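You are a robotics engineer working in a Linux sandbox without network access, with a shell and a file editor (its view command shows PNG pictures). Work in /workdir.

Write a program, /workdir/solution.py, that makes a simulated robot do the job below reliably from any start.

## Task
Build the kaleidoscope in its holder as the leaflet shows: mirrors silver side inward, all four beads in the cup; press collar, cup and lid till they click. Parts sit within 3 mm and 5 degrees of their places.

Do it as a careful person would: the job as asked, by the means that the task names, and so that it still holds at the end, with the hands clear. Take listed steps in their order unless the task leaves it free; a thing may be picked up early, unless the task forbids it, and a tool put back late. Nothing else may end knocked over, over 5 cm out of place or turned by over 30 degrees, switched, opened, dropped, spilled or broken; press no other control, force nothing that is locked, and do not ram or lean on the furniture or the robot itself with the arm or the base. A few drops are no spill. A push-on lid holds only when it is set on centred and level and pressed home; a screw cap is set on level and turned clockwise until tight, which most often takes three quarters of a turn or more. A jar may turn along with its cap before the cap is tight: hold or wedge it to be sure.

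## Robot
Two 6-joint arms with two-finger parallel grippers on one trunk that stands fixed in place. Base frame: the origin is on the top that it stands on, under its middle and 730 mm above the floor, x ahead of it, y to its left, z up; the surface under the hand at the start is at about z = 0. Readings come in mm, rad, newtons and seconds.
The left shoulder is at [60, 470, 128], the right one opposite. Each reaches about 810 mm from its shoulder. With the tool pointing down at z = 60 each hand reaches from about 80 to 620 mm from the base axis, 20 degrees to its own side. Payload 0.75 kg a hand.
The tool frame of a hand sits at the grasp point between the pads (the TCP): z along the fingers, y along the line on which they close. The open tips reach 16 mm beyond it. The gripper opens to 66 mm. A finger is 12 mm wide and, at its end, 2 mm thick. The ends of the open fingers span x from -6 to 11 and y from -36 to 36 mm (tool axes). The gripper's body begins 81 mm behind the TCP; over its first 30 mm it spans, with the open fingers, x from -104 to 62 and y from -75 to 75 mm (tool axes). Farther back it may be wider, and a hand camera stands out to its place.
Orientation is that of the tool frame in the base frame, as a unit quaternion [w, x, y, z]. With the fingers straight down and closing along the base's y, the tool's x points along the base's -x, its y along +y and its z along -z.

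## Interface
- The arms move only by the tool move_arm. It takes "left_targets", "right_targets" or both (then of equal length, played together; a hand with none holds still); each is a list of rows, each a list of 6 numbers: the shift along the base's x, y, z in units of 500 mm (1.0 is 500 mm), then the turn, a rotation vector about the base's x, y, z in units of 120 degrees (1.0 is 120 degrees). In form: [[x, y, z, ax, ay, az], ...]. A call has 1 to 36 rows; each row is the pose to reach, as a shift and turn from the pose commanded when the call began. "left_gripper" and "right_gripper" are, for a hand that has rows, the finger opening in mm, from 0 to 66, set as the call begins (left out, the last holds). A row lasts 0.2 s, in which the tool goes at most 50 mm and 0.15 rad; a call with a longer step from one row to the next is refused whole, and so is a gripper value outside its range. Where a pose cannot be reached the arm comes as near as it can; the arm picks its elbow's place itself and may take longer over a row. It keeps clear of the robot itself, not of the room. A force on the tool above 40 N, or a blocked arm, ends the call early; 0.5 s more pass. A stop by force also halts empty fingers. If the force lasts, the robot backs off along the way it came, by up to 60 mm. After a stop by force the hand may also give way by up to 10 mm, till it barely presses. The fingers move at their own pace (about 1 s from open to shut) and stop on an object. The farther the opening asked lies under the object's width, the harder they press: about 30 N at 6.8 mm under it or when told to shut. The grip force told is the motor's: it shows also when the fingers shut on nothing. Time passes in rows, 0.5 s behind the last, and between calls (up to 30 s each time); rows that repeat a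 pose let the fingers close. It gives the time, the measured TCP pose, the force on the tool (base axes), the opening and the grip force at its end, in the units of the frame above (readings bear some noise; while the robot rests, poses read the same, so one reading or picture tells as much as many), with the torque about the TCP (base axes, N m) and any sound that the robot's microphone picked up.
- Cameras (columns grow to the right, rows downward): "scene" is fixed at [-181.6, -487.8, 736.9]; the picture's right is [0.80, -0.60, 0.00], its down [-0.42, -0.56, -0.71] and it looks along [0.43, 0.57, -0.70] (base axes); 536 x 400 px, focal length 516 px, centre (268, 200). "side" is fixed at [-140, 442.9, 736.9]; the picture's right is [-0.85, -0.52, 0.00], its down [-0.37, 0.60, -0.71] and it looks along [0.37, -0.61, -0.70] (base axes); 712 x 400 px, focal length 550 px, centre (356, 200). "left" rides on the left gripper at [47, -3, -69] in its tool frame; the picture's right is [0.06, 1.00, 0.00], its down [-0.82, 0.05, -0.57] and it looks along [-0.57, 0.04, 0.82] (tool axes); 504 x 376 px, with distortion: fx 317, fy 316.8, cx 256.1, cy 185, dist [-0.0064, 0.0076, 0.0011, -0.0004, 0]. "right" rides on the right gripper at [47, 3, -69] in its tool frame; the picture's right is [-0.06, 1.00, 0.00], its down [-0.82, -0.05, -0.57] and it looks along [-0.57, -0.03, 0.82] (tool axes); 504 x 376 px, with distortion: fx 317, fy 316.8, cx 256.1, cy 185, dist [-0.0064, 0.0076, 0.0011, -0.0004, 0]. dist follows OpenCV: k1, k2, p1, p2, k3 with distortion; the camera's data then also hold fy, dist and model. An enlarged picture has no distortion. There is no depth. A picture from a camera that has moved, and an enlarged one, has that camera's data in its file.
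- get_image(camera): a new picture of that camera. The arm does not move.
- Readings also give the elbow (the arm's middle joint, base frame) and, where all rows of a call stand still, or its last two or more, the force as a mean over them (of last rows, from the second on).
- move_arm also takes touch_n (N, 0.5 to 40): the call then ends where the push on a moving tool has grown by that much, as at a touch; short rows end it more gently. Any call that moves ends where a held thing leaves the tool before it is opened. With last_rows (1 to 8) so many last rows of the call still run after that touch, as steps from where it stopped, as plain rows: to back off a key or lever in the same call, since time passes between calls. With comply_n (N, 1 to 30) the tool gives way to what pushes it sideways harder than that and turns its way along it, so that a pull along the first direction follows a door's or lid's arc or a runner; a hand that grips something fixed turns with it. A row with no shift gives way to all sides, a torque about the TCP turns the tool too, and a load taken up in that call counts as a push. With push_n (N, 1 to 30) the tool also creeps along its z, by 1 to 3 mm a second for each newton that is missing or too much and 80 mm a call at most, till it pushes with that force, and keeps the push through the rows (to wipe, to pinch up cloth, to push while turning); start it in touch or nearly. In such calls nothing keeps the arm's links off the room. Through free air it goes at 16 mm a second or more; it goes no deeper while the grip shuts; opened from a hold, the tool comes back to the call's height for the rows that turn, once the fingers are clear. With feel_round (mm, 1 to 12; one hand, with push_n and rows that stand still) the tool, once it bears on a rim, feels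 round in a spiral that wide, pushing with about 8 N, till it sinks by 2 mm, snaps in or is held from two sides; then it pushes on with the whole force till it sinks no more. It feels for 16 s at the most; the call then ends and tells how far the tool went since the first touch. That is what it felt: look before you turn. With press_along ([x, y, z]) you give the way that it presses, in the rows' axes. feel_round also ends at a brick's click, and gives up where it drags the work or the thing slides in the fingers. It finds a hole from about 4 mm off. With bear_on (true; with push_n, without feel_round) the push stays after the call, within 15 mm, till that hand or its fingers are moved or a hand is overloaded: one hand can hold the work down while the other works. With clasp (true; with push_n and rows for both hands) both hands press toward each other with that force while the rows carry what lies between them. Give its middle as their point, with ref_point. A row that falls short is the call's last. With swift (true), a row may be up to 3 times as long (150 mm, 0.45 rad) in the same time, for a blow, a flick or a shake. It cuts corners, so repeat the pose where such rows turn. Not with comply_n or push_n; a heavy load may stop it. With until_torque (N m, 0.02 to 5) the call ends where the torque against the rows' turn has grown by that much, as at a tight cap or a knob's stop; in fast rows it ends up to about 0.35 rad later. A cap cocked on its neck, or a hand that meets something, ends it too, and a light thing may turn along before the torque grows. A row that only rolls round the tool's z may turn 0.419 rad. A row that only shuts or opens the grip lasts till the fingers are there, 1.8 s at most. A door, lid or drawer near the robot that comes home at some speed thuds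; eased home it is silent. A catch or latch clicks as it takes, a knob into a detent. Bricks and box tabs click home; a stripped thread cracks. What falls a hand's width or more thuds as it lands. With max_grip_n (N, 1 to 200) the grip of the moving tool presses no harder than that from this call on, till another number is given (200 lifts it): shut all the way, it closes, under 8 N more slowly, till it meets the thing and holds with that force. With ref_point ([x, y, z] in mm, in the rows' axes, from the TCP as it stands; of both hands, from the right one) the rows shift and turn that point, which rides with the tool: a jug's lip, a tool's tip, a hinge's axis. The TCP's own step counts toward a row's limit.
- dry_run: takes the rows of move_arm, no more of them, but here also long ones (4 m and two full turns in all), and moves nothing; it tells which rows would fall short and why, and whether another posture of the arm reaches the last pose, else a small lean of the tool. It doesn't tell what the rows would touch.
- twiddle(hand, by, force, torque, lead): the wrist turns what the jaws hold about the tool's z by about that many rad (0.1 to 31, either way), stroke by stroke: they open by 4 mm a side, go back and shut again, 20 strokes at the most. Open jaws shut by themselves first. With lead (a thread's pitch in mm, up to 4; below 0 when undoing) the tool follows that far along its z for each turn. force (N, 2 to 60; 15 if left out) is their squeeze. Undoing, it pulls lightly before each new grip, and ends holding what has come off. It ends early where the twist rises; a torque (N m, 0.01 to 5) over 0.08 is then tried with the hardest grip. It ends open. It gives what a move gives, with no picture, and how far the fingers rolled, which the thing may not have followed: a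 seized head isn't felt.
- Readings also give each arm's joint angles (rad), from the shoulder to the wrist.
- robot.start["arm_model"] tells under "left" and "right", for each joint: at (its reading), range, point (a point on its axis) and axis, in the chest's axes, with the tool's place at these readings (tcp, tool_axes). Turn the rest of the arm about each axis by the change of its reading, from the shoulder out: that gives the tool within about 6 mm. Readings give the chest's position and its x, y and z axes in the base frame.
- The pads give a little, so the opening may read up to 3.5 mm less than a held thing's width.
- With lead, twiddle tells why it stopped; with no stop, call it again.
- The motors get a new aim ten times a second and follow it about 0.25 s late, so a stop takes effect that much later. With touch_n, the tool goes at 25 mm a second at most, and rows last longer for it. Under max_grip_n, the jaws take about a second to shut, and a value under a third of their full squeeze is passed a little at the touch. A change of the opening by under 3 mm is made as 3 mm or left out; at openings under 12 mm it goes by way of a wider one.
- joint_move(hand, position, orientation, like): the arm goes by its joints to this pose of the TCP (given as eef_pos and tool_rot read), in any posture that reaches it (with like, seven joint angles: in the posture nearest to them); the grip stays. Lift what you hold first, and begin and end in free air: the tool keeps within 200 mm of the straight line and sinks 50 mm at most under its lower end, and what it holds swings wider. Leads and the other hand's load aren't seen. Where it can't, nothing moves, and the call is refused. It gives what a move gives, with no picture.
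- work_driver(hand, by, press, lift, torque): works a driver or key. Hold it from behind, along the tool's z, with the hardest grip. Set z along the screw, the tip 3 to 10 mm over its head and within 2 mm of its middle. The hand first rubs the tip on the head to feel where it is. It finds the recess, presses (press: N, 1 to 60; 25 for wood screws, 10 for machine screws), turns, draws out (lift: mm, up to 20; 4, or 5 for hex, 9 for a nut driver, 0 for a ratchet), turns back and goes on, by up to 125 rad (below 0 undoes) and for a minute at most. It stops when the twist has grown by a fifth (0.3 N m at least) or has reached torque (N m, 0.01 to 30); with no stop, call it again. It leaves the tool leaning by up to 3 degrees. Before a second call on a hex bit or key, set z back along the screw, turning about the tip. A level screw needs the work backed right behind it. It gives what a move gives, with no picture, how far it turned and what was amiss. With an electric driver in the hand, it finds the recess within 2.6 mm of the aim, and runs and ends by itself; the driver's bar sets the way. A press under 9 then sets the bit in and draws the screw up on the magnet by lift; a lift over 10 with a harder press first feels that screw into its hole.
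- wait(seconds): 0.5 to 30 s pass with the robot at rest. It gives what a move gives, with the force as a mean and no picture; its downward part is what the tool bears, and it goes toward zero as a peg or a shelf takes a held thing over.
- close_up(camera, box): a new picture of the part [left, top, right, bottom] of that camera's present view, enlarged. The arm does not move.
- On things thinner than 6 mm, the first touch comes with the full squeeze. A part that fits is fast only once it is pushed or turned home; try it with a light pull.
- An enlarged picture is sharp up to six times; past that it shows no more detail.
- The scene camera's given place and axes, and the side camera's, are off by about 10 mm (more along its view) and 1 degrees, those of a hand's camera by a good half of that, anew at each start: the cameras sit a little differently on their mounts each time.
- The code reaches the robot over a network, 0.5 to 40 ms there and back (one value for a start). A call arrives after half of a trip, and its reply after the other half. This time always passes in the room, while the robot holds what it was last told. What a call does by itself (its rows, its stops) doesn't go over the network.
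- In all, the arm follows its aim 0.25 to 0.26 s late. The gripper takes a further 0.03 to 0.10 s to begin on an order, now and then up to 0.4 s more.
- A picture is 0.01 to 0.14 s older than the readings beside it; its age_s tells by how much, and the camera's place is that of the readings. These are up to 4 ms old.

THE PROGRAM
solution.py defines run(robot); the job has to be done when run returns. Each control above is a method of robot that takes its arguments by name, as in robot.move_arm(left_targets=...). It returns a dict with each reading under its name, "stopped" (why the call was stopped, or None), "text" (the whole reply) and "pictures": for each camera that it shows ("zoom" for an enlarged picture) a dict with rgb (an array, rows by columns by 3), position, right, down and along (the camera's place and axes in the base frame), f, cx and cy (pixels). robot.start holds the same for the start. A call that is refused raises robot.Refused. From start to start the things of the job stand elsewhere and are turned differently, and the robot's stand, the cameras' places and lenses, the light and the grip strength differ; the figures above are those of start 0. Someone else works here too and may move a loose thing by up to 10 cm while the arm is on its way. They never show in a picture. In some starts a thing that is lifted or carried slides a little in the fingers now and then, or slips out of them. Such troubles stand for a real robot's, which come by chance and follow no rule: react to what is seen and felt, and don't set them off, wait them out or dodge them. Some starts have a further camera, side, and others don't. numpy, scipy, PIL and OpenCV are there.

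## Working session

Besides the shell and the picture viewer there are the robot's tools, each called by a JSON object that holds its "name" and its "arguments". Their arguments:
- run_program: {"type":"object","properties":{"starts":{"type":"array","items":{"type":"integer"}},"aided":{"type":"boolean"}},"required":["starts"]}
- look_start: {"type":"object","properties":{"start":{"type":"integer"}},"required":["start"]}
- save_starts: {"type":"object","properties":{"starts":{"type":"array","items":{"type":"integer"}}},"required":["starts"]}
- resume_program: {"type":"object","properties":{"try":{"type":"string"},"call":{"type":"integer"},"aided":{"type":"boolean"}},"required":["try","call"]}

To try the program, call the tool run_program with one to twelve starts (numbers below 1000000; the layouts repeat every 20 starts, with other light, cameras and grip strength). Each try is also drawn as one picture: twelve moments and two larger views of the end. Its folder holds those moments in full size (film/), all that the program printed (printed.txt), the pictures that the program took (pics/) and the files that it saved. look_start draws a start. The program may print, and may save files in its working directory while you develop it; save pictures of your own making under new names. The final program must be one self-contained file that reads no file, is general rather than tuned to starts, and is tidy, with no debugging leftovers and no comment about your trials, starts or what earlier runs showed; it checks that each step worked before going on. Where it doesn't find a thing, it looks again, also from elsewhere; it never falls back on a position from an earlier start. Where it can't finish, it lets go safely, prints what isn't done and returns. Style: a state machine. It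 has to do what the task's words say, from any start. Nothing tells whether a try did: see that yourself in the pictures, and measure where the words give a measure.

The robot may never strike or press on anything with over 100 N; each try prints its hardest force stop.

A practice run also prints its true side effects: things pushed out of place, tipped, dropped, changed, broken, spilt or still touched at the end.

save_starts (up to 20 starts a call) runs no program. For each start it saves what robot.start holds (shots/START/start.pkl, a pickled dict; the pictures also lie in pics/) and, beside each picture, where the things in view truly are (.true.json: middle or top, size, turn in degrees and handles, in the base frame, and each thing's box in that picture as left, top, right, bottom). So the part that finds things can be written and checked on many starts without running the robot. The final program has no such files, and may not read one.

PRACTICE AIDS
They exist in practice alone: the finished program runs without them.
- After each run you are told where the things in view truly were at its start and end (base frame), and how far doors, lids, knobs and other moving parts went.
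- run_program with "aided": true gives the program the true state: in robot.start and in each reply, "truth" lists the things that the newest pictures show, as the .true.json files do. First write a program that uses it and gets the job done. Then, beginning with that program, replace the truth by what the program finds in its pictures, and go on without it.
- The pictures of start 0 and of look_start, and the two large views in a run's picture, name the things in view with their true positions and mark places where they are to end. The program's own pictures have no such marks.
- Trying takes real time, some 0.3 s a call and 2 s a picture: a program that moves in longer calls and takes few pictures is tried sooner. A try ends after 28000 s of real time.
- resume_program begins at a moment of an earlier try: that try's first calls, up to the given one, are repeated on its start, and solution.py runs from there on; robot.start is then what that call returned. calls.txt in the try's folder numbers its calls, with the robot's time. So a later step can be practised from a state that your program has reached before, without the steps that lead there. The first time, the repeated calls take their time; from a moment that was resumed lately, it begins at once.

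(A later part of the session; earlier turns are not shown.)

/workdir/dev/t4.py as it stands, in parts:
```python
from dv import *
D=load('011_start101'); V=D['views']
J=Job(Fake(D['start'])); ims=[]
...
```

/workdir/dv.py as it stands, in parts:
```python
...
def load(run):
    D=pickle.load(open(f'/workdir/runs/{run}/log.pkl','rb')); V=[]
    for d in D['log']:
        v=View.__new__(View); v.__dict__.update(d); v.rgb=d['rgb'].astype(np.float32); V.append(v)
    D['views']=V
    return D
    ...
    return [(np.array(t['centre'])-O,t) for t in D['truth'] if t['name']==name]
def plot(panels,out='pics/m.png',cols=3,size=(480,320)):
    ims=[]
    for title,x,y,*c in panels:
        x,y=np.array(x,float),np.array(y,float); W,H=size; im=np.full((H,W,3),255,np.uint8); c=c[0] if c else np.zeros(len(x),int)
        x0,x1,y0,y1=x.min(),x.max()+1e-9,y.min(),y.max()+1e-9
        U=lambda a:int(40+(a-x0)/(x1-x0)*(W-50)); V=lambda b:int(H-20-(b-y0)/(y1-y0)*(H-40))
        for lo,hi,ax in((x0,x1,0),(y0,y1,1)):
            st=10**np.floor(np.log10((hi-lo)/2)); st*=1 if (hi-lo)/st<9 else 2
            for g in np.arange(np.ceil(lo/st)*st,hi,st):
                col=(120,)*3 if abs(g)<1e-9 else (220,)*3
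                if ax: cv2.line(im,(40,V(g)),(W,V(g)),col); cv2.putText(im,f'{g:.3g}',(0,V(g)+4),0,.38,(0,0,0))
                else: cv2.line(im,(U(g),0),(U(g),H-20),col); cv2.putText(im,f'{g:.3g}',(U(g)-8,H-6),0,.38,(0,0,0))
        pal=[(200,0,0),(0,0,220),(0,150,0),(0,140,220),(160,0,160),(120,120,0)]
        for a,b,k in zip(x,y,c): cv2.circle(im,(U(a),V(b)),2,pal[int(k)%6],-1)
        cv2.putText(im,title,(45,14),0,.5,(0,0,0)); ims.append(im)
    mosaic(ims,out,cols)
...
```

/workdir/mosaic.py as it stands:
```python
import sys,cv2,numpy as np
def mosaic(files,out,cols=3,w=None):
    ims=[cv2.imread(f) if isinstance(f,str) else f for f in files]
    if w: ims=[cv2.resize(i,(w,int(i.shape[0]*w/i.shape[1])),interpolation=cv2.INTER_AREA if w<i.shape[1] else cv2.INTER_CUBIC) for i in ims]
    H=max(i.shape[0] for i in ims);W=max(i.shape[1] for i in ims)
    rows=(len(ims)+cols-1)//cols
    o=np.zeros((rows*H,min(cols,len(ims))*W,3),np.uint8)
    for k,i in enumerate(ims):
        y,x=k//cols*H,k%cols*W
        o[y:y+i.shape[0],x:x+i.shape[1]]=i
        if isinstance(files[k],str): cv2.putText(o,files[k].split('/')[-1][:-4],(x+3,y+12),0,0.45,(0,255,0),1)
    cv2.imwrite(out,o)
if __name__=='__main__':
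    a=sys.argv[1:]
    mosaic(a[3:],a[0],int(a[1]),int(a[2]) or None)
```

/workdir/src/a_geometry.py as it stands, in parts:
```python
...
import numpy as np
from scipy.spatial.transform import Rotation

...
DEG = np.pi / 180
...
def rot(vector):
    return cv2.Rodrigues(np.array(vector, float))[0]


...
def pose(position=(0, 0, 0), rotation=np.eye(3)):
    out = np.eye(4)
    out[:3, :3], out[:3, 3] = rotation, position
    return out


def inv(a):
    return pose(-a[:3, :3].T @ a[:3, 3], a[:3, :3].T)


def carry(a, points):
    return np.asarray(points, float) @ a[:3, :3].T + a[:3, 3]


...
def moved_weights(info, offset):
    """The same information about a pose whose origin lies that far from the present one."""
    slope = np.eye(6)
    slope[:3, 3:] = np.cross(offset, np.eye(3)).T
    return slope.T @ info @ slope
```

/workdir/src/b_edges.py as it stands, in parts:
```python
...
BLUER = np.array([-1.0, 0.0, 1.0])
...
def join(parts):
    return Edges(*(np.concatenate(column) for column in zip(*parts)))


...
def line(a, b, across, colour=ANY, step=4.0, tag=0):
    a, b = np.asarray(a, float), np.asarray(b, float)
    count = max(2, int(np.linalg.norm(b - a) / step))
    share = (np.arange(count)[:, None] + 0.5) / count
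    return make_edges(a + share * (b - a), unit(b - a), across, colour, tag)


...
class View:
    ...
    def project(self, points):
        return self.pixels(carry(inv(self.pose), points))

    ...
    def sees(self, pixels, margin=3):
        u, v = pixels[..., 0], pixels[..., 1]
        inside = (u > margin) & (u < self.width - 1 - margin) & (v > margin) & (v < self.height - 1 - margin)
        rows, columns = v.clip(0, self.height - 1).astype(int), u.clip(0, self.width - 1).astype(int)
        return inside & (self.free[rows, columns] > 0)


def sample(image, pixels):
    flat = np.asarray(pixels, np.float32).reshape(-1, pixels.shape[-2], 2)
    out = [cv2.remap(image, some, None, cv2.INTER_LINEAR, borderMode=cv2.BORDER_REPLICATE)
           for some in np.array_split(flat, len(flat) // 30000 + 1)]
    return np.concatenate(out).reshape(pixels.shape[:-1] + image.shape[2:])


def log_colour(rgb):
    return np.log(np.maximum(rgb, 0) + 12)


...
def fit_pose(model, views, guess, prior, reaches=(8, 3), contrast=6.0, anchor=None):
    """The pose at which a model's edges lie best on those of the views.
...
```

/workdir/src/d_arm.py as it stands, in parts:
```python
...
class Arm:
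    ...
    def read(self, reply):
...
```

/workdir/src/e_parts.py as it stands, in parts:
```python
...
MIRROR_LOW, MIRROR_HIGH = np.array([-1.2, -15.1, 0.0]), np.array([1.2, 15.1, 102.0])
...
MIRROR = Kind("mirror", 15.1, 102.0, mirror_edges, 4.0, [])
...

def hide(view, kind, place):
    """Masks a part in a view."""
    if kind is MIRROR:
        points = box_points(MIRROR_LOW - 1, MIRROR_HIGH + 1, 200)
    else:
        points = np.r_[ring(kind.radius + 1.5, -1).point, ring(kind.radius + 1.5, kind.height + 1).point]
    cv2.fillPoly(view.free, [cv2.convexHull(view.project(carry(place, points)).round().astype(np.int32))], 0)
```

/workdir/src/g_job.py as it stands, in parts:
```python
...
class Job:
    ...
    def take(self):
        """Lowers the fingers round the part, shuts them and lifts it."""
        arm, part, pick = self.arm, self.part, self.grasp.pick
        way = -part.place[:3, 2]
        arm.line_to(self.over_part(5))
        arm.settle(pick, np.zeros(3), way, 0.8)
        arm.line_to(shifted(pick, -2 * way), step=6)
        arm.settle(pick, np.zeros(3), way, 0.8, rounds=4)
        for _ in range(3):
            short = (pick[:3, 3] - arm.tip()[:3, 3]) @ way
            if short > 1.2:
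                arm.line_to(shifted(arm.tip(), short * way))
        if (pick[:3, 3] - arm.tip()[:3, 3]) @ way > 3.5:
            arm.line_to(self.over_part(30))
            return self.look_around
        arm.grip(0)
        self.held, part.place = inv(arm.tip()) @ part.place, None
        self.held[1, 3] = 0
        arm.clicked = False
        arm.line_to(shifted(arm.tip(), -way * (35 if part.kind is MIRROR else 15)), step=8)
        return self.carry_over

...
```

```bash
cd /workdir && python3 - <<'E'
p='src/e_parts.py'; s=open(p).read()
s=s.replace('''def hide(view''','''def fit_edge_on(view, held):
    """The pose in tip axes of a mirror held by its faces, or None.

    The camera sees it as a thin stripe. The stripe's sides give the mirror's plane, and three marks
    along it give its place in that plane: the foot, the near top corner and the far top corner.
    """
    def in_line(place):
        stiff = np.diag([1e3, 1, 1e3, (1.5 * DEG) ** -2, 1e7, (1.5 * DEG) ** -2])
        return fit_pose(mirror_edges, [view], place, moved_weights(stiff, held[:3, 3]), (6, 3), MIRROR.contrast)

    def bearings(points):
        return np.arctan2(np.abs(points[..., 0] - eye[0]), eye[1] - points[..., 1])

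    held = in_line(held).pose
    eye = carry(inv(held), view.pose[:3, 3])[1:]
    side = np.sign(eye[0])
    marks = np.array([[side, 0], [side, 1], [-side, 1]]) * MIRROR_HIGH[1:]
    angles = np.arange(0.02, 1.3, 0.5 / view.f)
    ranges = np.interp(angles, bearings(marks), np.linalg.norm(marks - eye, axis=1))
    path = np.c_[0 * angles, eye + ranges[:, None] * np.c_[-side * np.sin(angles), -np.cos(angles)]]
    pixels = view.project(carry(held, path + np.linspace(-0.6, 0.6, 5)[:, None, None] * X))
    colour = log_colour(sample(view.rgb, pixels).mean(0))
    step = gaussian_filter1d(colour, 1.6, 0, order=1) * 5
    sharp = np.linalg.norm(step - (np.roll(step, 6, 0) + np.roll(step, -6, 0)) / 2, axis=1)
    sharp = np.minimum(sharp, np.linalg.norm(step, axis=1)) * view.sees(pixels[2], 1)
    sharp *= np.clip(sharp / (maximum_filter1d(sharp, 7) + 1e-6), 0, 1) ** 4
    blue, dark = colour @ BLUER, colour.max(1) < np.log(50)
    foot, corner, _ = np.searchsorted(angles, bearings(marks))
    face = np.median(blue[foot + 25:corner - 25])
    alike = np.clip((blue - face) / 0.1 + 1.5, -1, 1)
    inside = np.where(dark, 1, alike)
    scores = [np.sqrt(sharp.clip(0, 0.5)) + 0.05 * np.cumsum(alike[corner - 25::-1])[::-1].take(np.arange(len(blue)), mode="clip"),
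              np.sqrt(sharp.clip(0, 0.5)),
              np.sqrt(sharp.clip(0, 0.8)) * (np.roll(inside, 5) > 0) * ((np.roll(blue, -5) < face + 0.15) | np.roll(dark, -5))]
    pinch = inv(held)[1:3, 3]
    slides = np.stack(np.meshgrid(np.arange(-8, 8.1, 0.2), np.arange(-14, 6.1, 0.4), np.arange(-12, 12.1, 0.15) * DEG), -1).reshape(-1, 3)
    turned = (marks - pinch) @ (1, 1j) * np.exp(1j * slides[:, 2:])
    spots = bearings(np.stack([turned.real, turned.imag], -1) + pinch + slides[:, None, :2])
    worth = sum(np.interp(spots[:, k], angles, score) for k, score in enumerate(scores))
    best = slides[np.argmax(worth - 0.12 * np.log1p(np.sum((slides / (1.0, 1.5, DEG)) ** 2, 1)))]
    fit = in_line(held @ pose((0, *(pinch + best[:2])), rot(X * best[2])) @ pose((0, *-pinch)))
    view.debug = angles, colour, scores
    return fit.pose if face > -0.05 and fit.share > 0.4 else None


def hide(view''')
open(p,'w').write(s)
p='src/a_geometry.py'; s=open(p).read()
s=s.replace('from scipy.spatial','from scipy.ndimage import gaussian_filter1d, maximum_filter1d\nfrom scipy.spatial')
open(p,'w').write(s)
E
cat > dev/t_edge.py <<'E'
from dv import *
import sys
def strip(w,r,txt):
    P=carry(r,np.array([[0,s*15.1,z] for s,z in((np.sign(carry(inv(r),w.pose[:3,3])[1]),0),(np.sign(carry(inv(r),w.pose[:3,3])[1]),102),(-np.sign(carry(inv(r),w.pose[:3,3])[1]),102))]))
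    px=w.project(P); x0=int(px[1,0])-16; crop=w.rgb[0:270,x0:x0+32]; S=2
    im=cv2.resize((255*(crop*1.5/255).clip(0,1)**0.7).astype(np.uint8)[:,:,::-1],None,fx=S,fy=S,interpolation=cv2.INTER_CUBIC)
    for p in px: 
        for a,b in((-14,-6),(6,14)): cv2.line(im,(int((p[0]-x0+a)*S),int((p[1]+.5)*S)),(int((p[0]-x0+b)*S),int((p[1]+.5)*S)),(0,0,255))
    cv2.putText(im,txt,(0,535),0,.38,(0,255,255)); return im
runs=globals().get('RUNSEL') or ['011_start101']+sorted(os.path.basename(r) for r in glob.glob('runs/012_*'))
ims=[]; rng=np.random.default_rng(0)
for run in runs:
    V=load(run)['views']; first={}; cnt={}; line_={}
    for k,v in enumerate(V):
        if v.part and v.part.startswith('mirror') and v.state in('carry_over','aim') and v.held is not None:
            cnt[v.part]=cnt.get(v.part,0)+1
            if cnt[v.part]>5: continue
            h=first.setdefault(v.part,v.held)
            w=copy.copy(v); w.pose=v.mount; w.free=np.ones_like(v.free)
            t=time.time(); r=fit_edge_on(w,h); t=time.time()-t
            if r is None: line_.setdefault(v.part,[]).append('None'); ims.append(strip(w,h,f'{run[-3:]} {k} X')); continue
            sl=pose(rng.normal(0,1,3)*[2,0,2]-[0,0,3],rot(Y*rng.normal()*3*DEG)); r2=fit_edge_on(w,sl@h)
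            bad='' if r2 is not None and abs(r2[0,3]-r[0,3])<.6 and abs(r2[2,3]-r[2,3])<2.5 else '*'
            line_.setdefault(v.part,[f'{h[0,3]:.1f},{h[2,3]:.1f} ->']).append(f'{r[0,3]:.1f},{r[1,3]:.1f},{r[2,3]:.1f},{r[0,2]/DEG:.1f}{bad}')
            first[v.part]=r
            ims.append(strip(w,r,f'{run[-3:]} {k}'))
    for p,l in line_.items(): print(run[-3:],p[-1],' '.join(l))
print(t,len(ims))
mosaic(ims[:93],'pics/m.png',31)
E
python3 - < dev/t_edge.py
```

```text
101 1 None None None
101 2 None 0.3,0.1,92.8,-0.0 0.6,0.1,92.8,-0.2
101 3 None 0.3,0.1,92.0,0.1* 0.2,0.1,91.6,0.3*
200 1 -0.5,92.5 -> -0.6,0.2,91.7,0.2* -0.3,-0.1,91.3,0.2* -0.7,-0.1,92.1,0.2*
200 2 0.2,92.4 -> 1.7,0.2,91.2,-0.4* 1.7,0.1,91.6,-0.5 1.5,0.2,92.0,-0.5
200 3 1.4,92.0 -> 2.7,0.1,91.2,-0.5 2.5,0.2,91.2,-0.4 2.5,0.5,91.2,-0.4*
202 1 None -0.1,-0.0,92.9,-0.1* -0.1,0.3,92.9,-0.1*
202 2 None 1.1,-0.1,91.5,-0.5 1.1,-0.0,91.5,-0.5
202 3 None 0.1,0.0,92.0,-0.2* 0.1,0.1,92.0,-0.2 0.1,0.0,92.0,-0.2* 0.1,0.2,92.0,-0.2
203 1 None None None None 0.9,-0.0,92.4,-0.5
203 2 None -1.1,0.6,92.8,-0.3 -1.4,0.5,92.8,-0.1
203 3 None 0.9,0.2,93.4,-0.5 0.9,0.1,93.3,-0.5 0.9,0.1,93.3,-0.5 0.9,0.1,93.3,-0.5
204 1 None None None
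204 2 None -0.7,1.3,100.7,3.1* 0.2,1.6,97.0,1.9
204 3 None -1.2,0.1,90.9,-0.1* -1.2,0.2,90.9,-0.0* 2.8,1.3,90.9,-3.5 None
205 1 None None None
205 2 None 0.8,0.3,93.1,-0.7* 1.2,0.1,92.7,-0.8* 1.2,0.3,92.7,-0.8 1.2,0.2,92.7,-0.8*
205 3 None 0.8,0.1,91.4,-0.4* 12.4,-2.5,85.7,-5.6*
206 1 -0.1,91.5 -> 0.4,0.4,91.1,-0.1* 0.2,0.5,91.1,0.0 19.6,0.6,84.4,-10.1* 39.9,-0.4,88.1,-21.5 60.6,-0.3,80.1,-32.1*
206 2 -0.1,90.9 -> 1.8,0.7,90.5,-0.5* 1.4,0.5,91.7,-0.7 1.4,0.5,91.3,-0.5
206 3 -1.0,91.9 -> -1.1,0.3,91.1,0.6* -1.2,0.2,92.8,0.4* 16.6,1.8,85.9,-8.1*
207 1 0.4,92.2 -> -0.1,0.1,91.3,0.4* 0.2,0.2,91.3,0.3* 0.2,0.5,91.3,0.3* 0.2,0.1,90.9,0.4* 0.2,0.4,90.9,0.4*
207 2 0.1,92.1 -> 0.6,0.2,91.7,0.1* 0.4,0.6,92.5,-0.1 -0.0,0.4,92.9,0.1 0.4,0.6,92.5,-0.1 0.4,0.3,92.5,-0.1*
208 1 0.2,90.5 -> 0.7,0.2,90.6,-0.2* 1.2,-0.0,90.6,-0.5* 0.9,0.2,90.6,-0.3*
208 2 None 0.3,0.2,96.2,-0.3 0.0,0.0,96.2,-0.1*
208 3 None -1.4,0.2,92.0,-0.0* -1.1,0.0,92.0,-0.2
0.10925674438476562 94
```

View /workdir/pics/m.png

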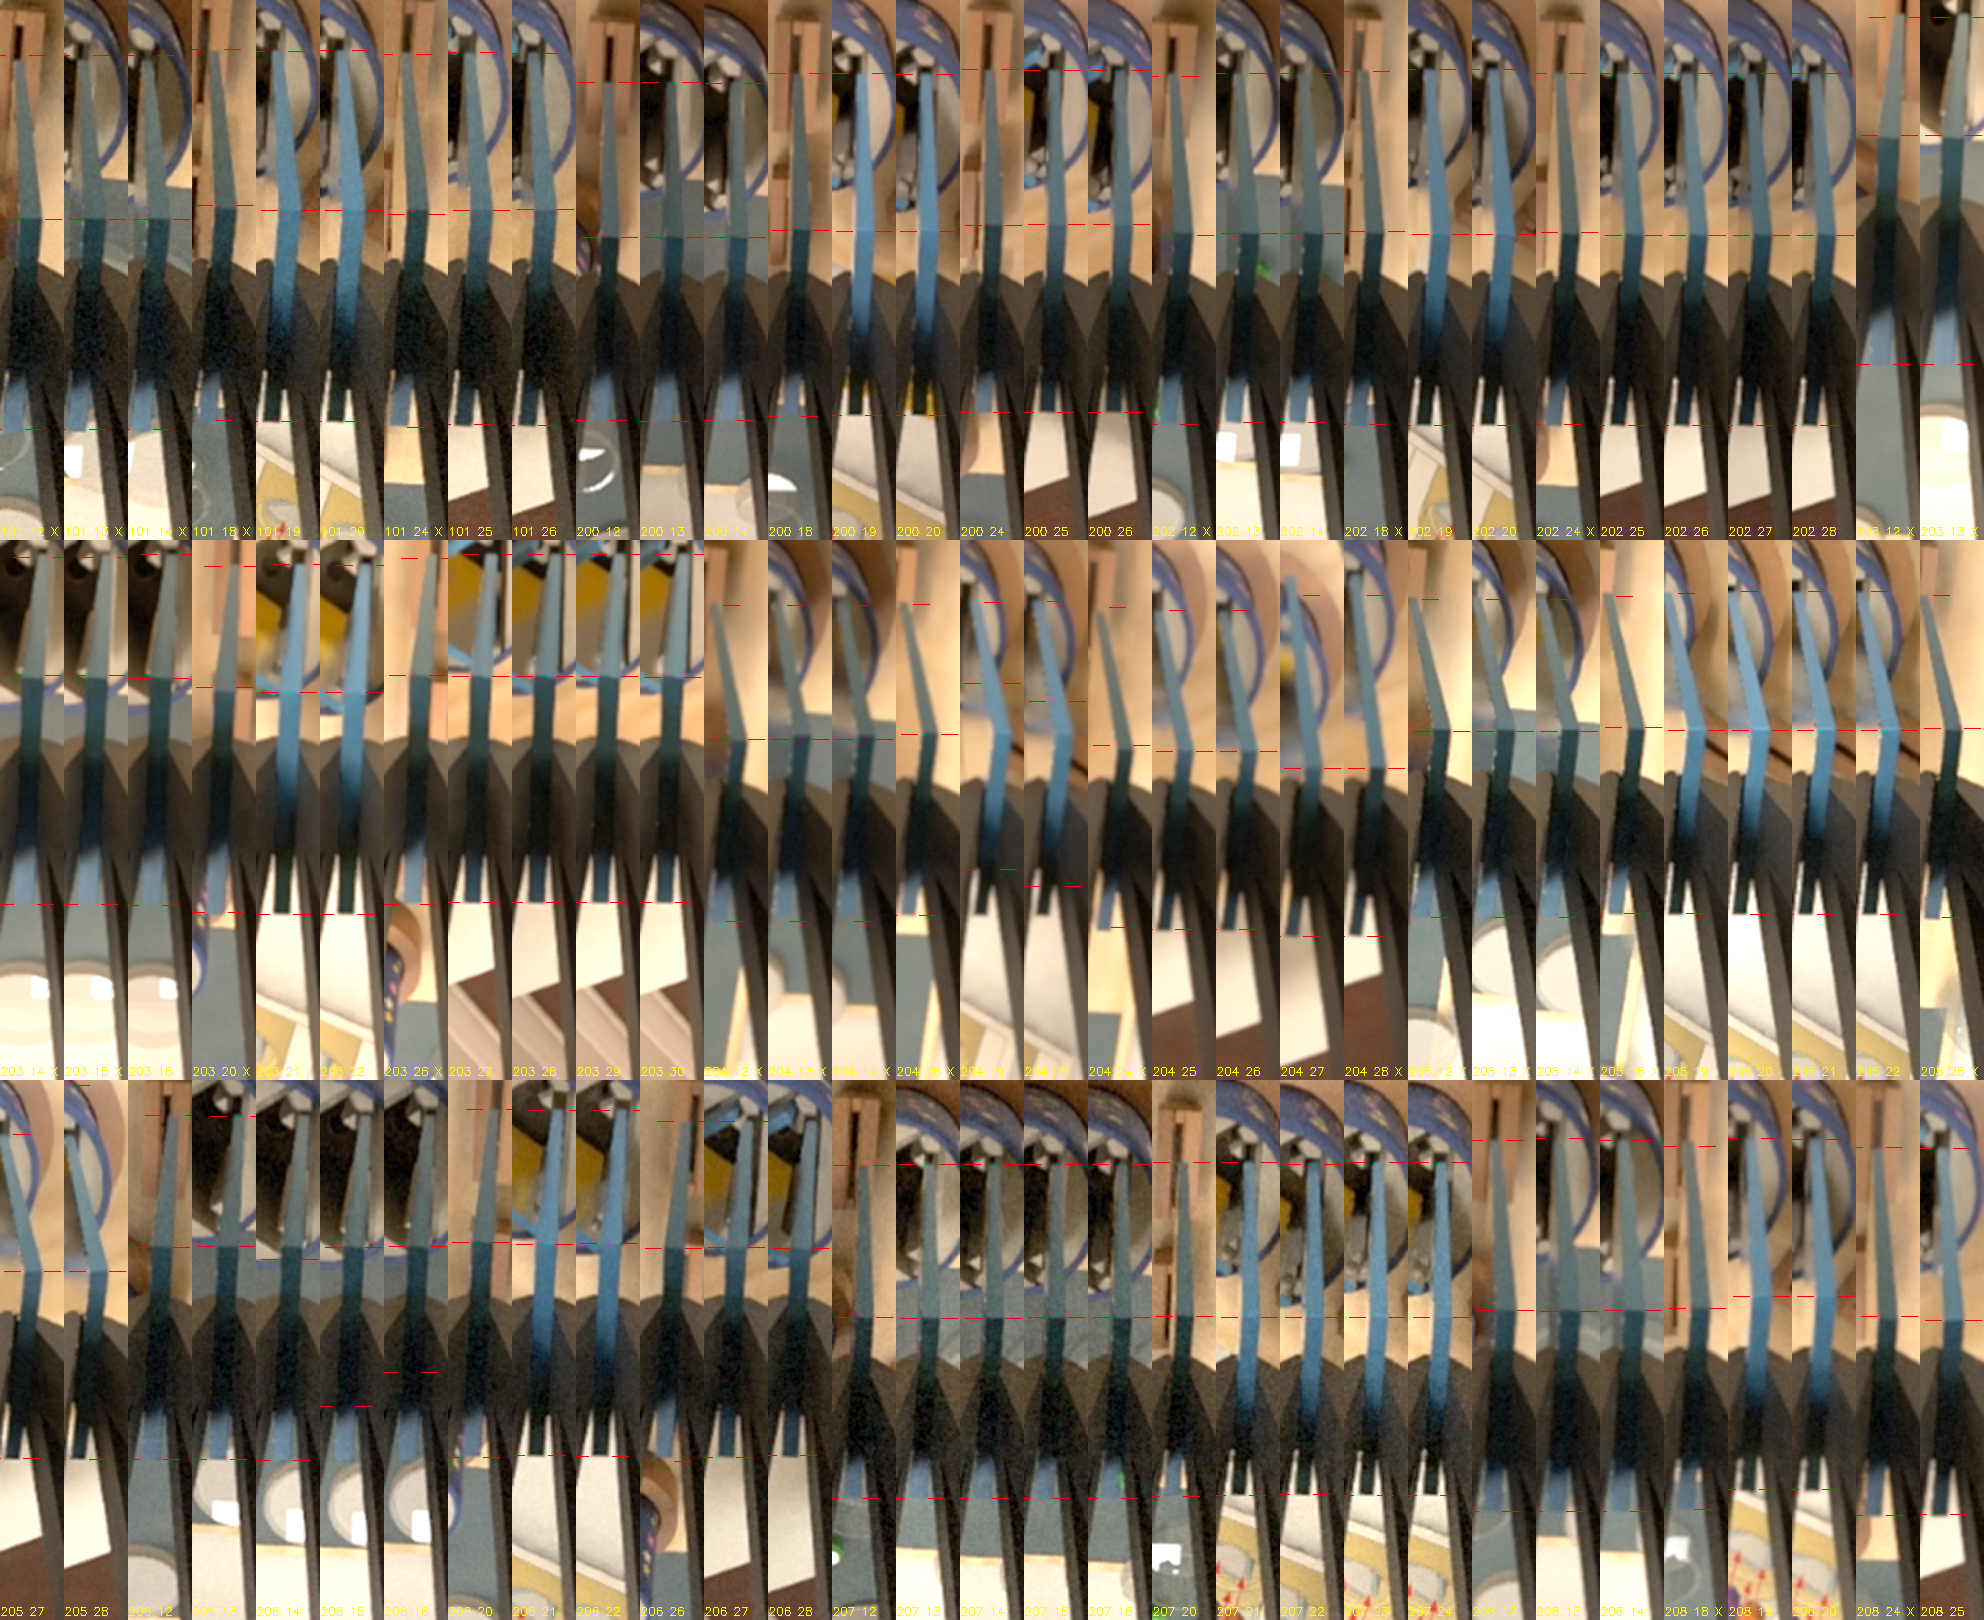

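```bash
cd /workdir; ls; ls src dev runs; wc -l src/*.py; cat build.py
```

```text
build.py
dev
dev_list.py
devlib.py
dv.py
mosaic.py
old
pics
runs
shots
solution.py
src
start0
dev:
an_lag.py
an_parts.py
an_parts2.py
an_rings.py
cache_008_start100.pkl
cache_008_start101.pkl
cache_008_start102.pkl
cache_008_start103.pkl
cache_008_start104.pkl
cache_008_start105.pkl
cache_008_start106.pkl
cache_008_start107.pkl
cache_008_start108.pkl
cache_008_start109.pkl
cache_009_start110.pkl
cache_009_start111.pkl
cache_009_start112.pkl
cache_009_start113.pkl
cache_009_start114.pkl
cache_009_start115.pkl
cache_009_start116.pkl
cache_009_start117.pkl
cache_009_start118.pkl
cache_009_start119.pkl
cache_parts_008_start100.pkl
cache_parts_008_start101.pkl
cache_parts_008_start102.pkl
cache_parts_008_start103.pkl
cache_parts_008_start104.pkl
cache_parts_008_start105.pkl
cache_parts_008_start106.pkl
cache_parts_008_start107.pkl
cache_parts_008_start108.pkl
cache_parts_008_start109.pkl
cache_parts_009_start110.pkl
cache_parts_009_start111.pkl
cache_parts_009_start112.pkl
cache_parts_009_start113.pkl
cache_parts_009_start114.pkl
cache_parts_009_start115.pkl
cache_parts_009_start116.pkl
cache_parts_009_start117.pkl
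cache_parts_009_start118.pkl
cache_parts_009_start119.pkl
common.py
loo.py
poses6.pkl
t1.py
t2.py
t3.py
t4.py
t5.py
t_edge.py
t_find.py
t_plan.py
trace.py
z1.py
z2.py
z3.py
z4.py

runs:
002_start0
003_start0
004_start0
004_start20
005_start1
005_start2
006_start1
006_start2
007_start1
007_start22
008_start100
008_start101
008_start102
008_start103
008_start104
008_start105
008_start106
008_start107
008_start108
008_start109
009_start110
009_start111
009_start112
009_start113
009_start114
009_start115
009_start116
009_start117
009_start118
009_start119
010_start101
010_start102
011_start101
012_start200
012_start202
012_start203
012_start204
012_start205
012_start206
012_start207
012_start208

src:
a_geometry.py
b_edges.py
c_kit.py
d_arm.py
e_parts.py
f_plan.py
g_job.py
h_run.py
   86 src/a_geometry.py
  245 src/b_edges.py
  112 src/c_kit.py
  312 src/d_arm.py
  272 src/e_parts.py
  120 src/f_plan.py
  346 src/g_job.py
   13 src/h_run.py
 1506 total
import glob,sys
parts=sorted(glob.glob('/workdir/src/[a-y]_*.py'))+sys.argv[1:]
open('/workdir/solution.py','w').write(''.join(open(f).read() for f in parts))
compile(open('/workdir/solution.py').read(),'solution.py','exec')
print('built',len(open('/workdir/solution.py').readlines()),'lines')
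```

```bash
cd /workdir; cat src/a_geometry.py src/b_edges.py
```

```text
"""Builds the bead kaleidoscope: mirrors, collar, cup, beads, lid.

The arms' readings are off by degrees, so every picture of a hand camera is fitted to a model of
the kit. Those fits train a model of each arm's true pose, and all fine moves are aimed with it.
Lengths are in mm, angles in rad, and a pose is a 4 x 4 matrix.
"""
import copy
from collections import namedtuple

import cv2
import numpy as np
from scipy.ndimage import gaussian_filter1d, maximum_filter1d
from scipy.spatial.transform import Rotation

X, Y, Z = np.eye(3)
DEG = np.pi / 180


# ---------------------------------------------------------------- geometry

def unit(v):
    v = np.asarray(v, float)
    return v / np.maximum(np.linalg.norm(v, axis=-1, keepdims=True), 1e-12)


def rot(vector):
    return cv2.Rodrigues(np.array(vector, float))[0]


def rotvec(matrix):
    return Rotation.from_matrix(matrix).as_rotvec()


def pose(position=(0, 0, 0), rotation=np.eye(3)):
    out = np.eye(4)
    out[:3, :3], out[:3, 3] = rotation, position
    return out


def inv(a):
    return pose(-a[:3, :3].T @ a[:3, 3], a[:3, :3].T)


def carry(a, points):
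    return np.asarray(points, float) @ a[:3, :3].T + a[:3, 3]


def shifted(a, shift):
    return pose(a[:3, 3] + shift, a[:3, :3])


def nudged(a, step):
    """The pose after a shift and a turn about its own origin, both in the outer axes."""
    return pose(a[:3, 3] + step[:3], rot(step[3:6]) @ a[:3, :3])


def gap(a, b):
    """The step that nudges b to a."""
    return np.r_[a[:3, 3] - b[:3, 3], rotvec(a[:3, :3] @ b[:3, :3].T)]


def swing(a, b):
    """The least rotation that takes direction a to direction b."""
    axis = np.cross(unit(a), unit(b))
    return rot(unit(axis) * np.arctan2(np.linalg.norm(axis), unit(a) @ unit(b)))


def angle_between(a, b):
    return float(np.arccos(np.clip(unit(a) @ unit(b), -1, 1)))


def heading(angle):
    angle = np.asarray(angle, float)
    return np.stack([np.cos(angle), np.sin(angle), 0 * angle], -1)


def weights(shift, turn):
    """Information matrix of a pose known to that many mm and rad (one number or three each)."""
    return np.diag(1 / np.r_[np.broadcast_to(shift, 3), np.broadcast_to(turn, 3)] ** 2.0)


def moved_weights(info, offset):
    """The same information about a pose whose origin lies that far from the present one."""
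    slope = np.eye(6)
    slope[:3, 3:] = np.cross(offset, np.eye(3)).T
    return slope.T @ info @ slope


# ---------------------------------------------------------------- fitting edge models to pictures

# Samples of a model's edges: place, direction, a vector across the edge, and the least change of
# log colour that is expected across it (a direction in RGB, zero for any change).
Edges = namedtuple("Edges", "point along across colour tag")
Fit = namedtuple("Fit", "pose info found share error")

BLUER = np.array([-1.0, 0.0, 1.0])
BRIGHTER = np.ones(3) / 3
ANY = np.zeros(3)


def join(parts):
    return Edges(*(np.concatenate(column) for column in zip(*parts)))


def pick(edges, keep):
    return Edges(*(column[keep] for column in edges))


def make_edges(point, along, across, colour, tag):
    spread = [np.broadcast_to(np.asarray(v, float), point.shape) for v in (along, across, colour)]
    return Edges(point, *spread, np.full(len(point), tag))


def line(a, b, across, colour=ANY, step=4.0, tag=0):
    a, b = np.asarray(a, float), np.asarray(b, float)
    count = max(2, int(np.linalg.norm(b - a) / step))
    share = (np.arange(count)[:, None] + 0.5) / count
    return make_edges(a + share * (b - a), unit(b - a), across, colour, tag)


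def ring(radius, z, colour=ANY, count=72, tag=0):
    out = heading((np.arange(count) + 0.5) * 2 * np.pi / count)
    return make_edges(radius * out + z * Z, np.cross(Z, out), out, colour, tag)


def faces_eye(edges, eye):
    return np.sum((eye - edges.point) * edges.across, 1) > 0


def cylinder_outline(radius, low, high, eye, colour=ANY, count=72, step=3.0, tag=0):
    """The outline of an upright cylinder seen from above: far top rim, near foot and flanks."""
    top, foot = ring(radius, high, colour, count, tag), ring(radius, low, colour, count, tag + 1)
    parts = [pick(top, ~faces_eye(top, eye)), pick(foot, faces_eye(foot, eye))]
    distance = np.hypot(eye[0], eye[1])
    if distance > 1.15 * radius:
        for side in (-1, 1):
            out = heading(np.arctan2(eye[1], eye[0]) + side * np.arccos(radius / distance))
            parts.append(line(radius * out + low * Z, radius * out + high * Z, out, colour, step, tag + 2))
    return join(parts)


def box_outline(low, high, eye, colour, step=3.0, blank=None, least=4):
    """The border of a box's faces that the eye sees; the face with the normal blank does not count."""
    middle, half = (np.asarray(high, float) + low) / 2, (np.asarray(high, float) - low) / 2
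    normals = np.r_[np.eye(3), -np.eye(3)]
    shown = [(eye - middle) @ n > half @ np.abs(n) and not np.array_equal(n, blank) for n in normals]
    parts = []
    for face, face_shown in zip(normals, shown):
        for beside, beside_shown in zip(normals, shown):
            if face_shown and not beside_shown and face @ beside == 0:
                centre, along = middle + half * (face + beside), half * np.cross(face, beside)
                parts.append(line(centre - along, centre + along, beside, colour, min(step, 2 * np.linalg.norm(along) / least)))
    return join(parts)


def behind_cylinder(points, eye, centre, radius, low, high):
    """Which points an upright cylinder hides from the eye."""
    ray = eye - points
    rise = np.where(np.abs(ray[:, 2]) < 1e-6, 1e-6, ray[:, 2])
    ends = np.sort([(low - points[:, 2]) / rise, (high - points[:, 2]) / rise], 0).clip(0, 1)
    start = points[:, :2] - np.asarray(centre)[:2]
    nearest = -np.sum(start * ray[:, :2], 1) / np.maximum(np.sum(ray[:, :2] ** 2, 1), 1e-9)
    passing = start + nearest.clip(*ends)[:, None] * ray[:, :2]
    return (ends[1] > ends[0]) & (np.linalg.norm(passing, axis=1) < radius)


def behind_box(points, eye, low, high):
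    ray = eye - points
    ray = np.where(np.abs(ray) < 1e-6, 1e-6, ray)
    ends = np.sort([(np.asarray(low) - points) / ray, (np.asarray(high) - points) / ray], 0)
    return np.maximum(ends[0].max(1), 0) < np.minimum(ends[1].min(1), 1)


class View:
    """A picture without distortion, and the pose of its camera (x right, y down, z along)."""

    def __init__(self, picture):
        rgb = picture["rgb"]
        self.f, self.cx, self.cy = picture["f"], picture["cx"], picture["cy"]
        if picture.get("dist") is not None:
            lens = np.array([[self.f, 0, self.cx], [0, picture["fy"], self.cy], [0, 0, 1]])
            ideal = np.array([[self.f, 0, self.cx], [0, self.f, self.cy], [0, 0, 1]])
            maps = cv2.initUndistortRectifyMap(lens, np.array(picture["dist"]), None, ideal,
                                               rgb.shape[1::-1], cv2.CV_32FC1)
            rgb = cv2.remap(rgb, *maps, cv2.INTER_LINEAR, borderMode=cv2.BORDER_REPLICATE)
        self.rgb = rgb.astype(np.float32)
        self.height, self.width = rgb.shape[:2]
        axes = np.array([picture[k] for k in ("right", "down", "along")]).T
        self.pose = pose(picture["position"], Rotation.from_matrix(axes).as_matrix())
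        self.free = np.ones(rgb.shape[:2], np.uint8)

    def pixels(self, local):
        """Pixels of points given in the camera's axes; a pixel's middle has whole numbers."""
        depth = np.maximum(local[..., 2:], 1.0)
        return self.f * local[..., :2] / depth + (self.cx - 0.5, self.cy - 0.5)

    def project(self, points):
        return self.pixels(carry(inv(self.pose), points))

    def rays(self, pixels):
        flat = (np.asarray(pixels, float) - (self.cx - 0.5, self.cy - 0.5)) / self.f
        return unit(np.concatenate([flat, np.ones_like(flat[..., :1])], -1)) @ self.pose[:3, :3].T

    def on_level(self, pixels, z):
        rays = self.rays(pixels)
        return self.pose[:3, 3] + rays * (z - self.pose[2, 3]) / np.minimum(rays[..., 2:], -1e-3)

    def sees(self, pixels, margin=3):
        u, v = pixels[..., 0], pixels[..., 1]
        inside = (u > margin) & (u < self.width - 1 - margin) & (v > margin) & (v < self.height - 1 - margin)
        rows, columns = v.clip(0, self.height - 1).astype(int), u.clip(0, self.width - 1).astype(int)
        return inside & (self.free[rows, columns] > 0)


def sample(image, pixels):
    flat = np.asarray(pixels, np.float32).reshape(-1, pixels.shape[-2], 2)
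    out = [cv2.remap(image, some, None, cv2.INTER_LINEAR, borderMode=cv2.BORDER_REPLICATE)
           for some in np.array_split(flat, len(flat) // 30000 + 1)]
    return np.concatenate(out).reshape(pixels.shape[:-1] + image.shape[2:])


def log_colour(rgb):
    return np.log(np.maximum(rgb, 0) + 12)


def edges_in_view(model, place, view):
    """The model's edge samples that the view shows, with their pixels and normals there."""
    local = inv(view.pose) @ place
    edges = model(inv(local)[:3, 3])
    points = carry(local, edges.point)
    pixels = view.pixels(points)
    along = view.pixels(carry(local, edges.point + 0.1 * edges.along)) - pixels
    across = view.pixels(carry(local, edges.point + 0.1 * edges.across)) - pixels
    normals = unit(along)[:, ::-1] * (1, -1)
    normals *= np.where(np.sum(normals * across, 1) < 0, -1, 1)[:, None]
    keep = (points[:, 2] > 15) & view.sees(pixels) & (np.linalg.norm(along, axis=1) * points[:, 2] > 0.015 * view.f)
    return pick(edges, keep), pixels[keep], normals[keep]


def edge_candidates(view, edges, pixels, normals, reach, contrast, most=4):
    """Offsets along each normal, in pixels, of the steps in the picture that may be that edge."""
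    reach = int(np.ceil(reach)) + 4
    offsets = np.arange(-reach, reach + 1.0)
    beside = np.arange(-3, 4.0)[:, None, None, None] * (normals[:, ::-1] * (1, -1))[:, None]
    spots = pixels[:, None] + offsets[:, None] * normals[:, None]
    profile = sample(view.rgb, spots + beside).mean(0)
    slope = np.zeros_like(profile)
    slope[:, 2:-2] = (2 * (profile[:, 3:-1] - profile[:, 1:-3]) + profile[:, 4:] - profile[:, :-4]) / 3
    size = np.linalg.norm(slope, axis=2) / np.sqrt(3)
    change = log_colour(profile[:, 6:] + profile[:, 5:-1]) - log_colour(profile[:, :-6] + profile[:, 1:-5])
    fitting = np.where(edges.colour.any(1)[:, None], np.sum(change * edges.colour[:, None], 2), 1.0)
    middle, before, after = size[:, 3:-3], size[:, 2:-4], size[:, 4:-2]
    peak = (middle > before) & (middle >= after) & (middle > contrast) & (fitting > 0.012 * contrast)
    peak &= view.sees(spots[:, 3:-3])
    strength = np.where(peak, np.sqrt(middle) * np.minimum(fitting, 0.3), 0)
    where = offsets[3:-3] + 0.5 * (before - after) / np.minimum(before - 2 * middle + after, -1e-6)
    best = np.argsort(-strength, 1)[:, :most]
    strength = np.take_along_axis(strength, best, 1)
    return np.take_along_axis(where, best, 1), strength / np.maximum(strength[:, :1], 1e-9)


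def edge_rows(view, place, points, normals):
    """Each sample's pixel position along its normal, and its slope with a nudge of the pose."""
    arms = points @ place[:3, :3].T
    local = carry(inv(view.pose), arms + place[:3, 3])
    pull = np.c_[normals, -np.sum(normals * local[:, :2], 1) / local[:, 2]] * view.f / local[:, 2:]
    pull = pull @ view.pose[:3, :3].T
    return np.sum(view.pixels(local) * normals, 1), np.c_[pull, np.cross(arms, pull)]


def fit_pose(model, views, guess, prior, reaches=(8, 3), contrast=6.0, anchor=None):
    """The pose at which a model's edges lie best on those of the views.

    model gives the edges seen from an eye in its own axes; prior is the information on anchor.
    """
    place, anchor = guess, guess if anchor is None else anchor
    info, misses = prior, np.zeros(0)
    for reach in reaches:
        seen = []
        for view in views:
            edges, pixels, normals = edges_in_view(model, place, view)
            if len(pixels):
                offsets, strength = edge_candidates(view, edges, pixels, normals, reach, contrast)
                seen.append((view, edges.point, normals, offsets + np.sum(pixels * normals, 1)[:, None], strength))
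        if not seen:
            return Fit(place, prior, 0, 0.0, np.inf)
        for blur in np.geomspace(reach / 2, max(0.6, reach / 5), 5):
            info, pull, misses = prior.copy(), prior @ gap(anchor, place), []
            for view, points, normals, targets, strength in seen:
                at, rows = edge_rows(view, place, points, normals)
                off = targets - at[:, None]
                belief = strength * np.exp(-0.5 * (off / blur) ** 2)
                belief /= belief.sum(1, keepdims=True) + 0.03
                scale = 1 / max(blur, 1.0) ** 2
                info += scale * rows.T @ (rows * belief.sum(1)[:, None])
                pull += scale * rows.T @ np.sum(belief * off, 1)
                misses.append(np.where(strength > 0, np.abs(off), np.inf).min(1))
            place = nudged(place, np.linalg.solve(info, pull))
    misses = np.concatenate(misses)
    close = misses[misses < 1.2]
    error = float(np.sqrt(np.mean(close ** 2))) if len(close) else np.inf
    return Fit(place, info - prior, len(close), len(close) / len(misses), error)


def slope_maps(view, blur):
    """The slopes of log colour to the right and downward."""
    smooth = log_colour(cv2.GaussianBlur(view.rgb, (0, 0), blur))
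    return [cv2.Sobel(smooth, cv2.CV_32F, *order, scale=blur * 2.5 / 8) for order in ((1, 0), (0, 1))]


def aim_candidates(model, place, view, span, twist, count=3):
    """Turns of the camera, up to span across its view and twist about it, that match the model best."""
    edges, pixels, normals = edges_in_view(model, place, view)
    if len(pixels) < 20:
        return []
    keep = np.unique(np.linspace(0, len(pixels) - 1, 220).astype(int))
    edges, normals = pick(edges, keep), normals[keep]
    local = carry(inv(view.pose) @ place, edges.point)
    across = np.arange(-span, span + 1e-6, 3.0 / view.f)
    turns = np.stack(np.meshgrid(across, across, np.arange(-twist, twist + 1e-6, 1.25 * DEG)), -1).reshape(-1, 3)
    maps, scores = slope_maps(view, 2.5), []
    for some in np.array_split(turns, len(turns) // 2000 + 1):
        spots = view.pixels(np.einsum("tij,nj->tni", Rotation.from_rotvec(some).as_matrix(), local))
        change = sum(np.einsum("tnc,nc->tn", sample(m, spots), edges.colour * normals[:, [k]]) for k, m in enumerate(maps))
        scores.append(np.sum(change.clip(-0.1, 0.3) * view.sees(spots), 1))
    scores, out = np.concatenate(scores), []
    for _ in range(count):
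        best = turns[np.argmax(scores)]
        out.append(view.pose @ pose(rotation=rot(-best)))
        scores[np.linalg.norm((turns - best) * (1, 1, 0.4), axis=1) < 12 / view.f] = -np.inf
    return out
```

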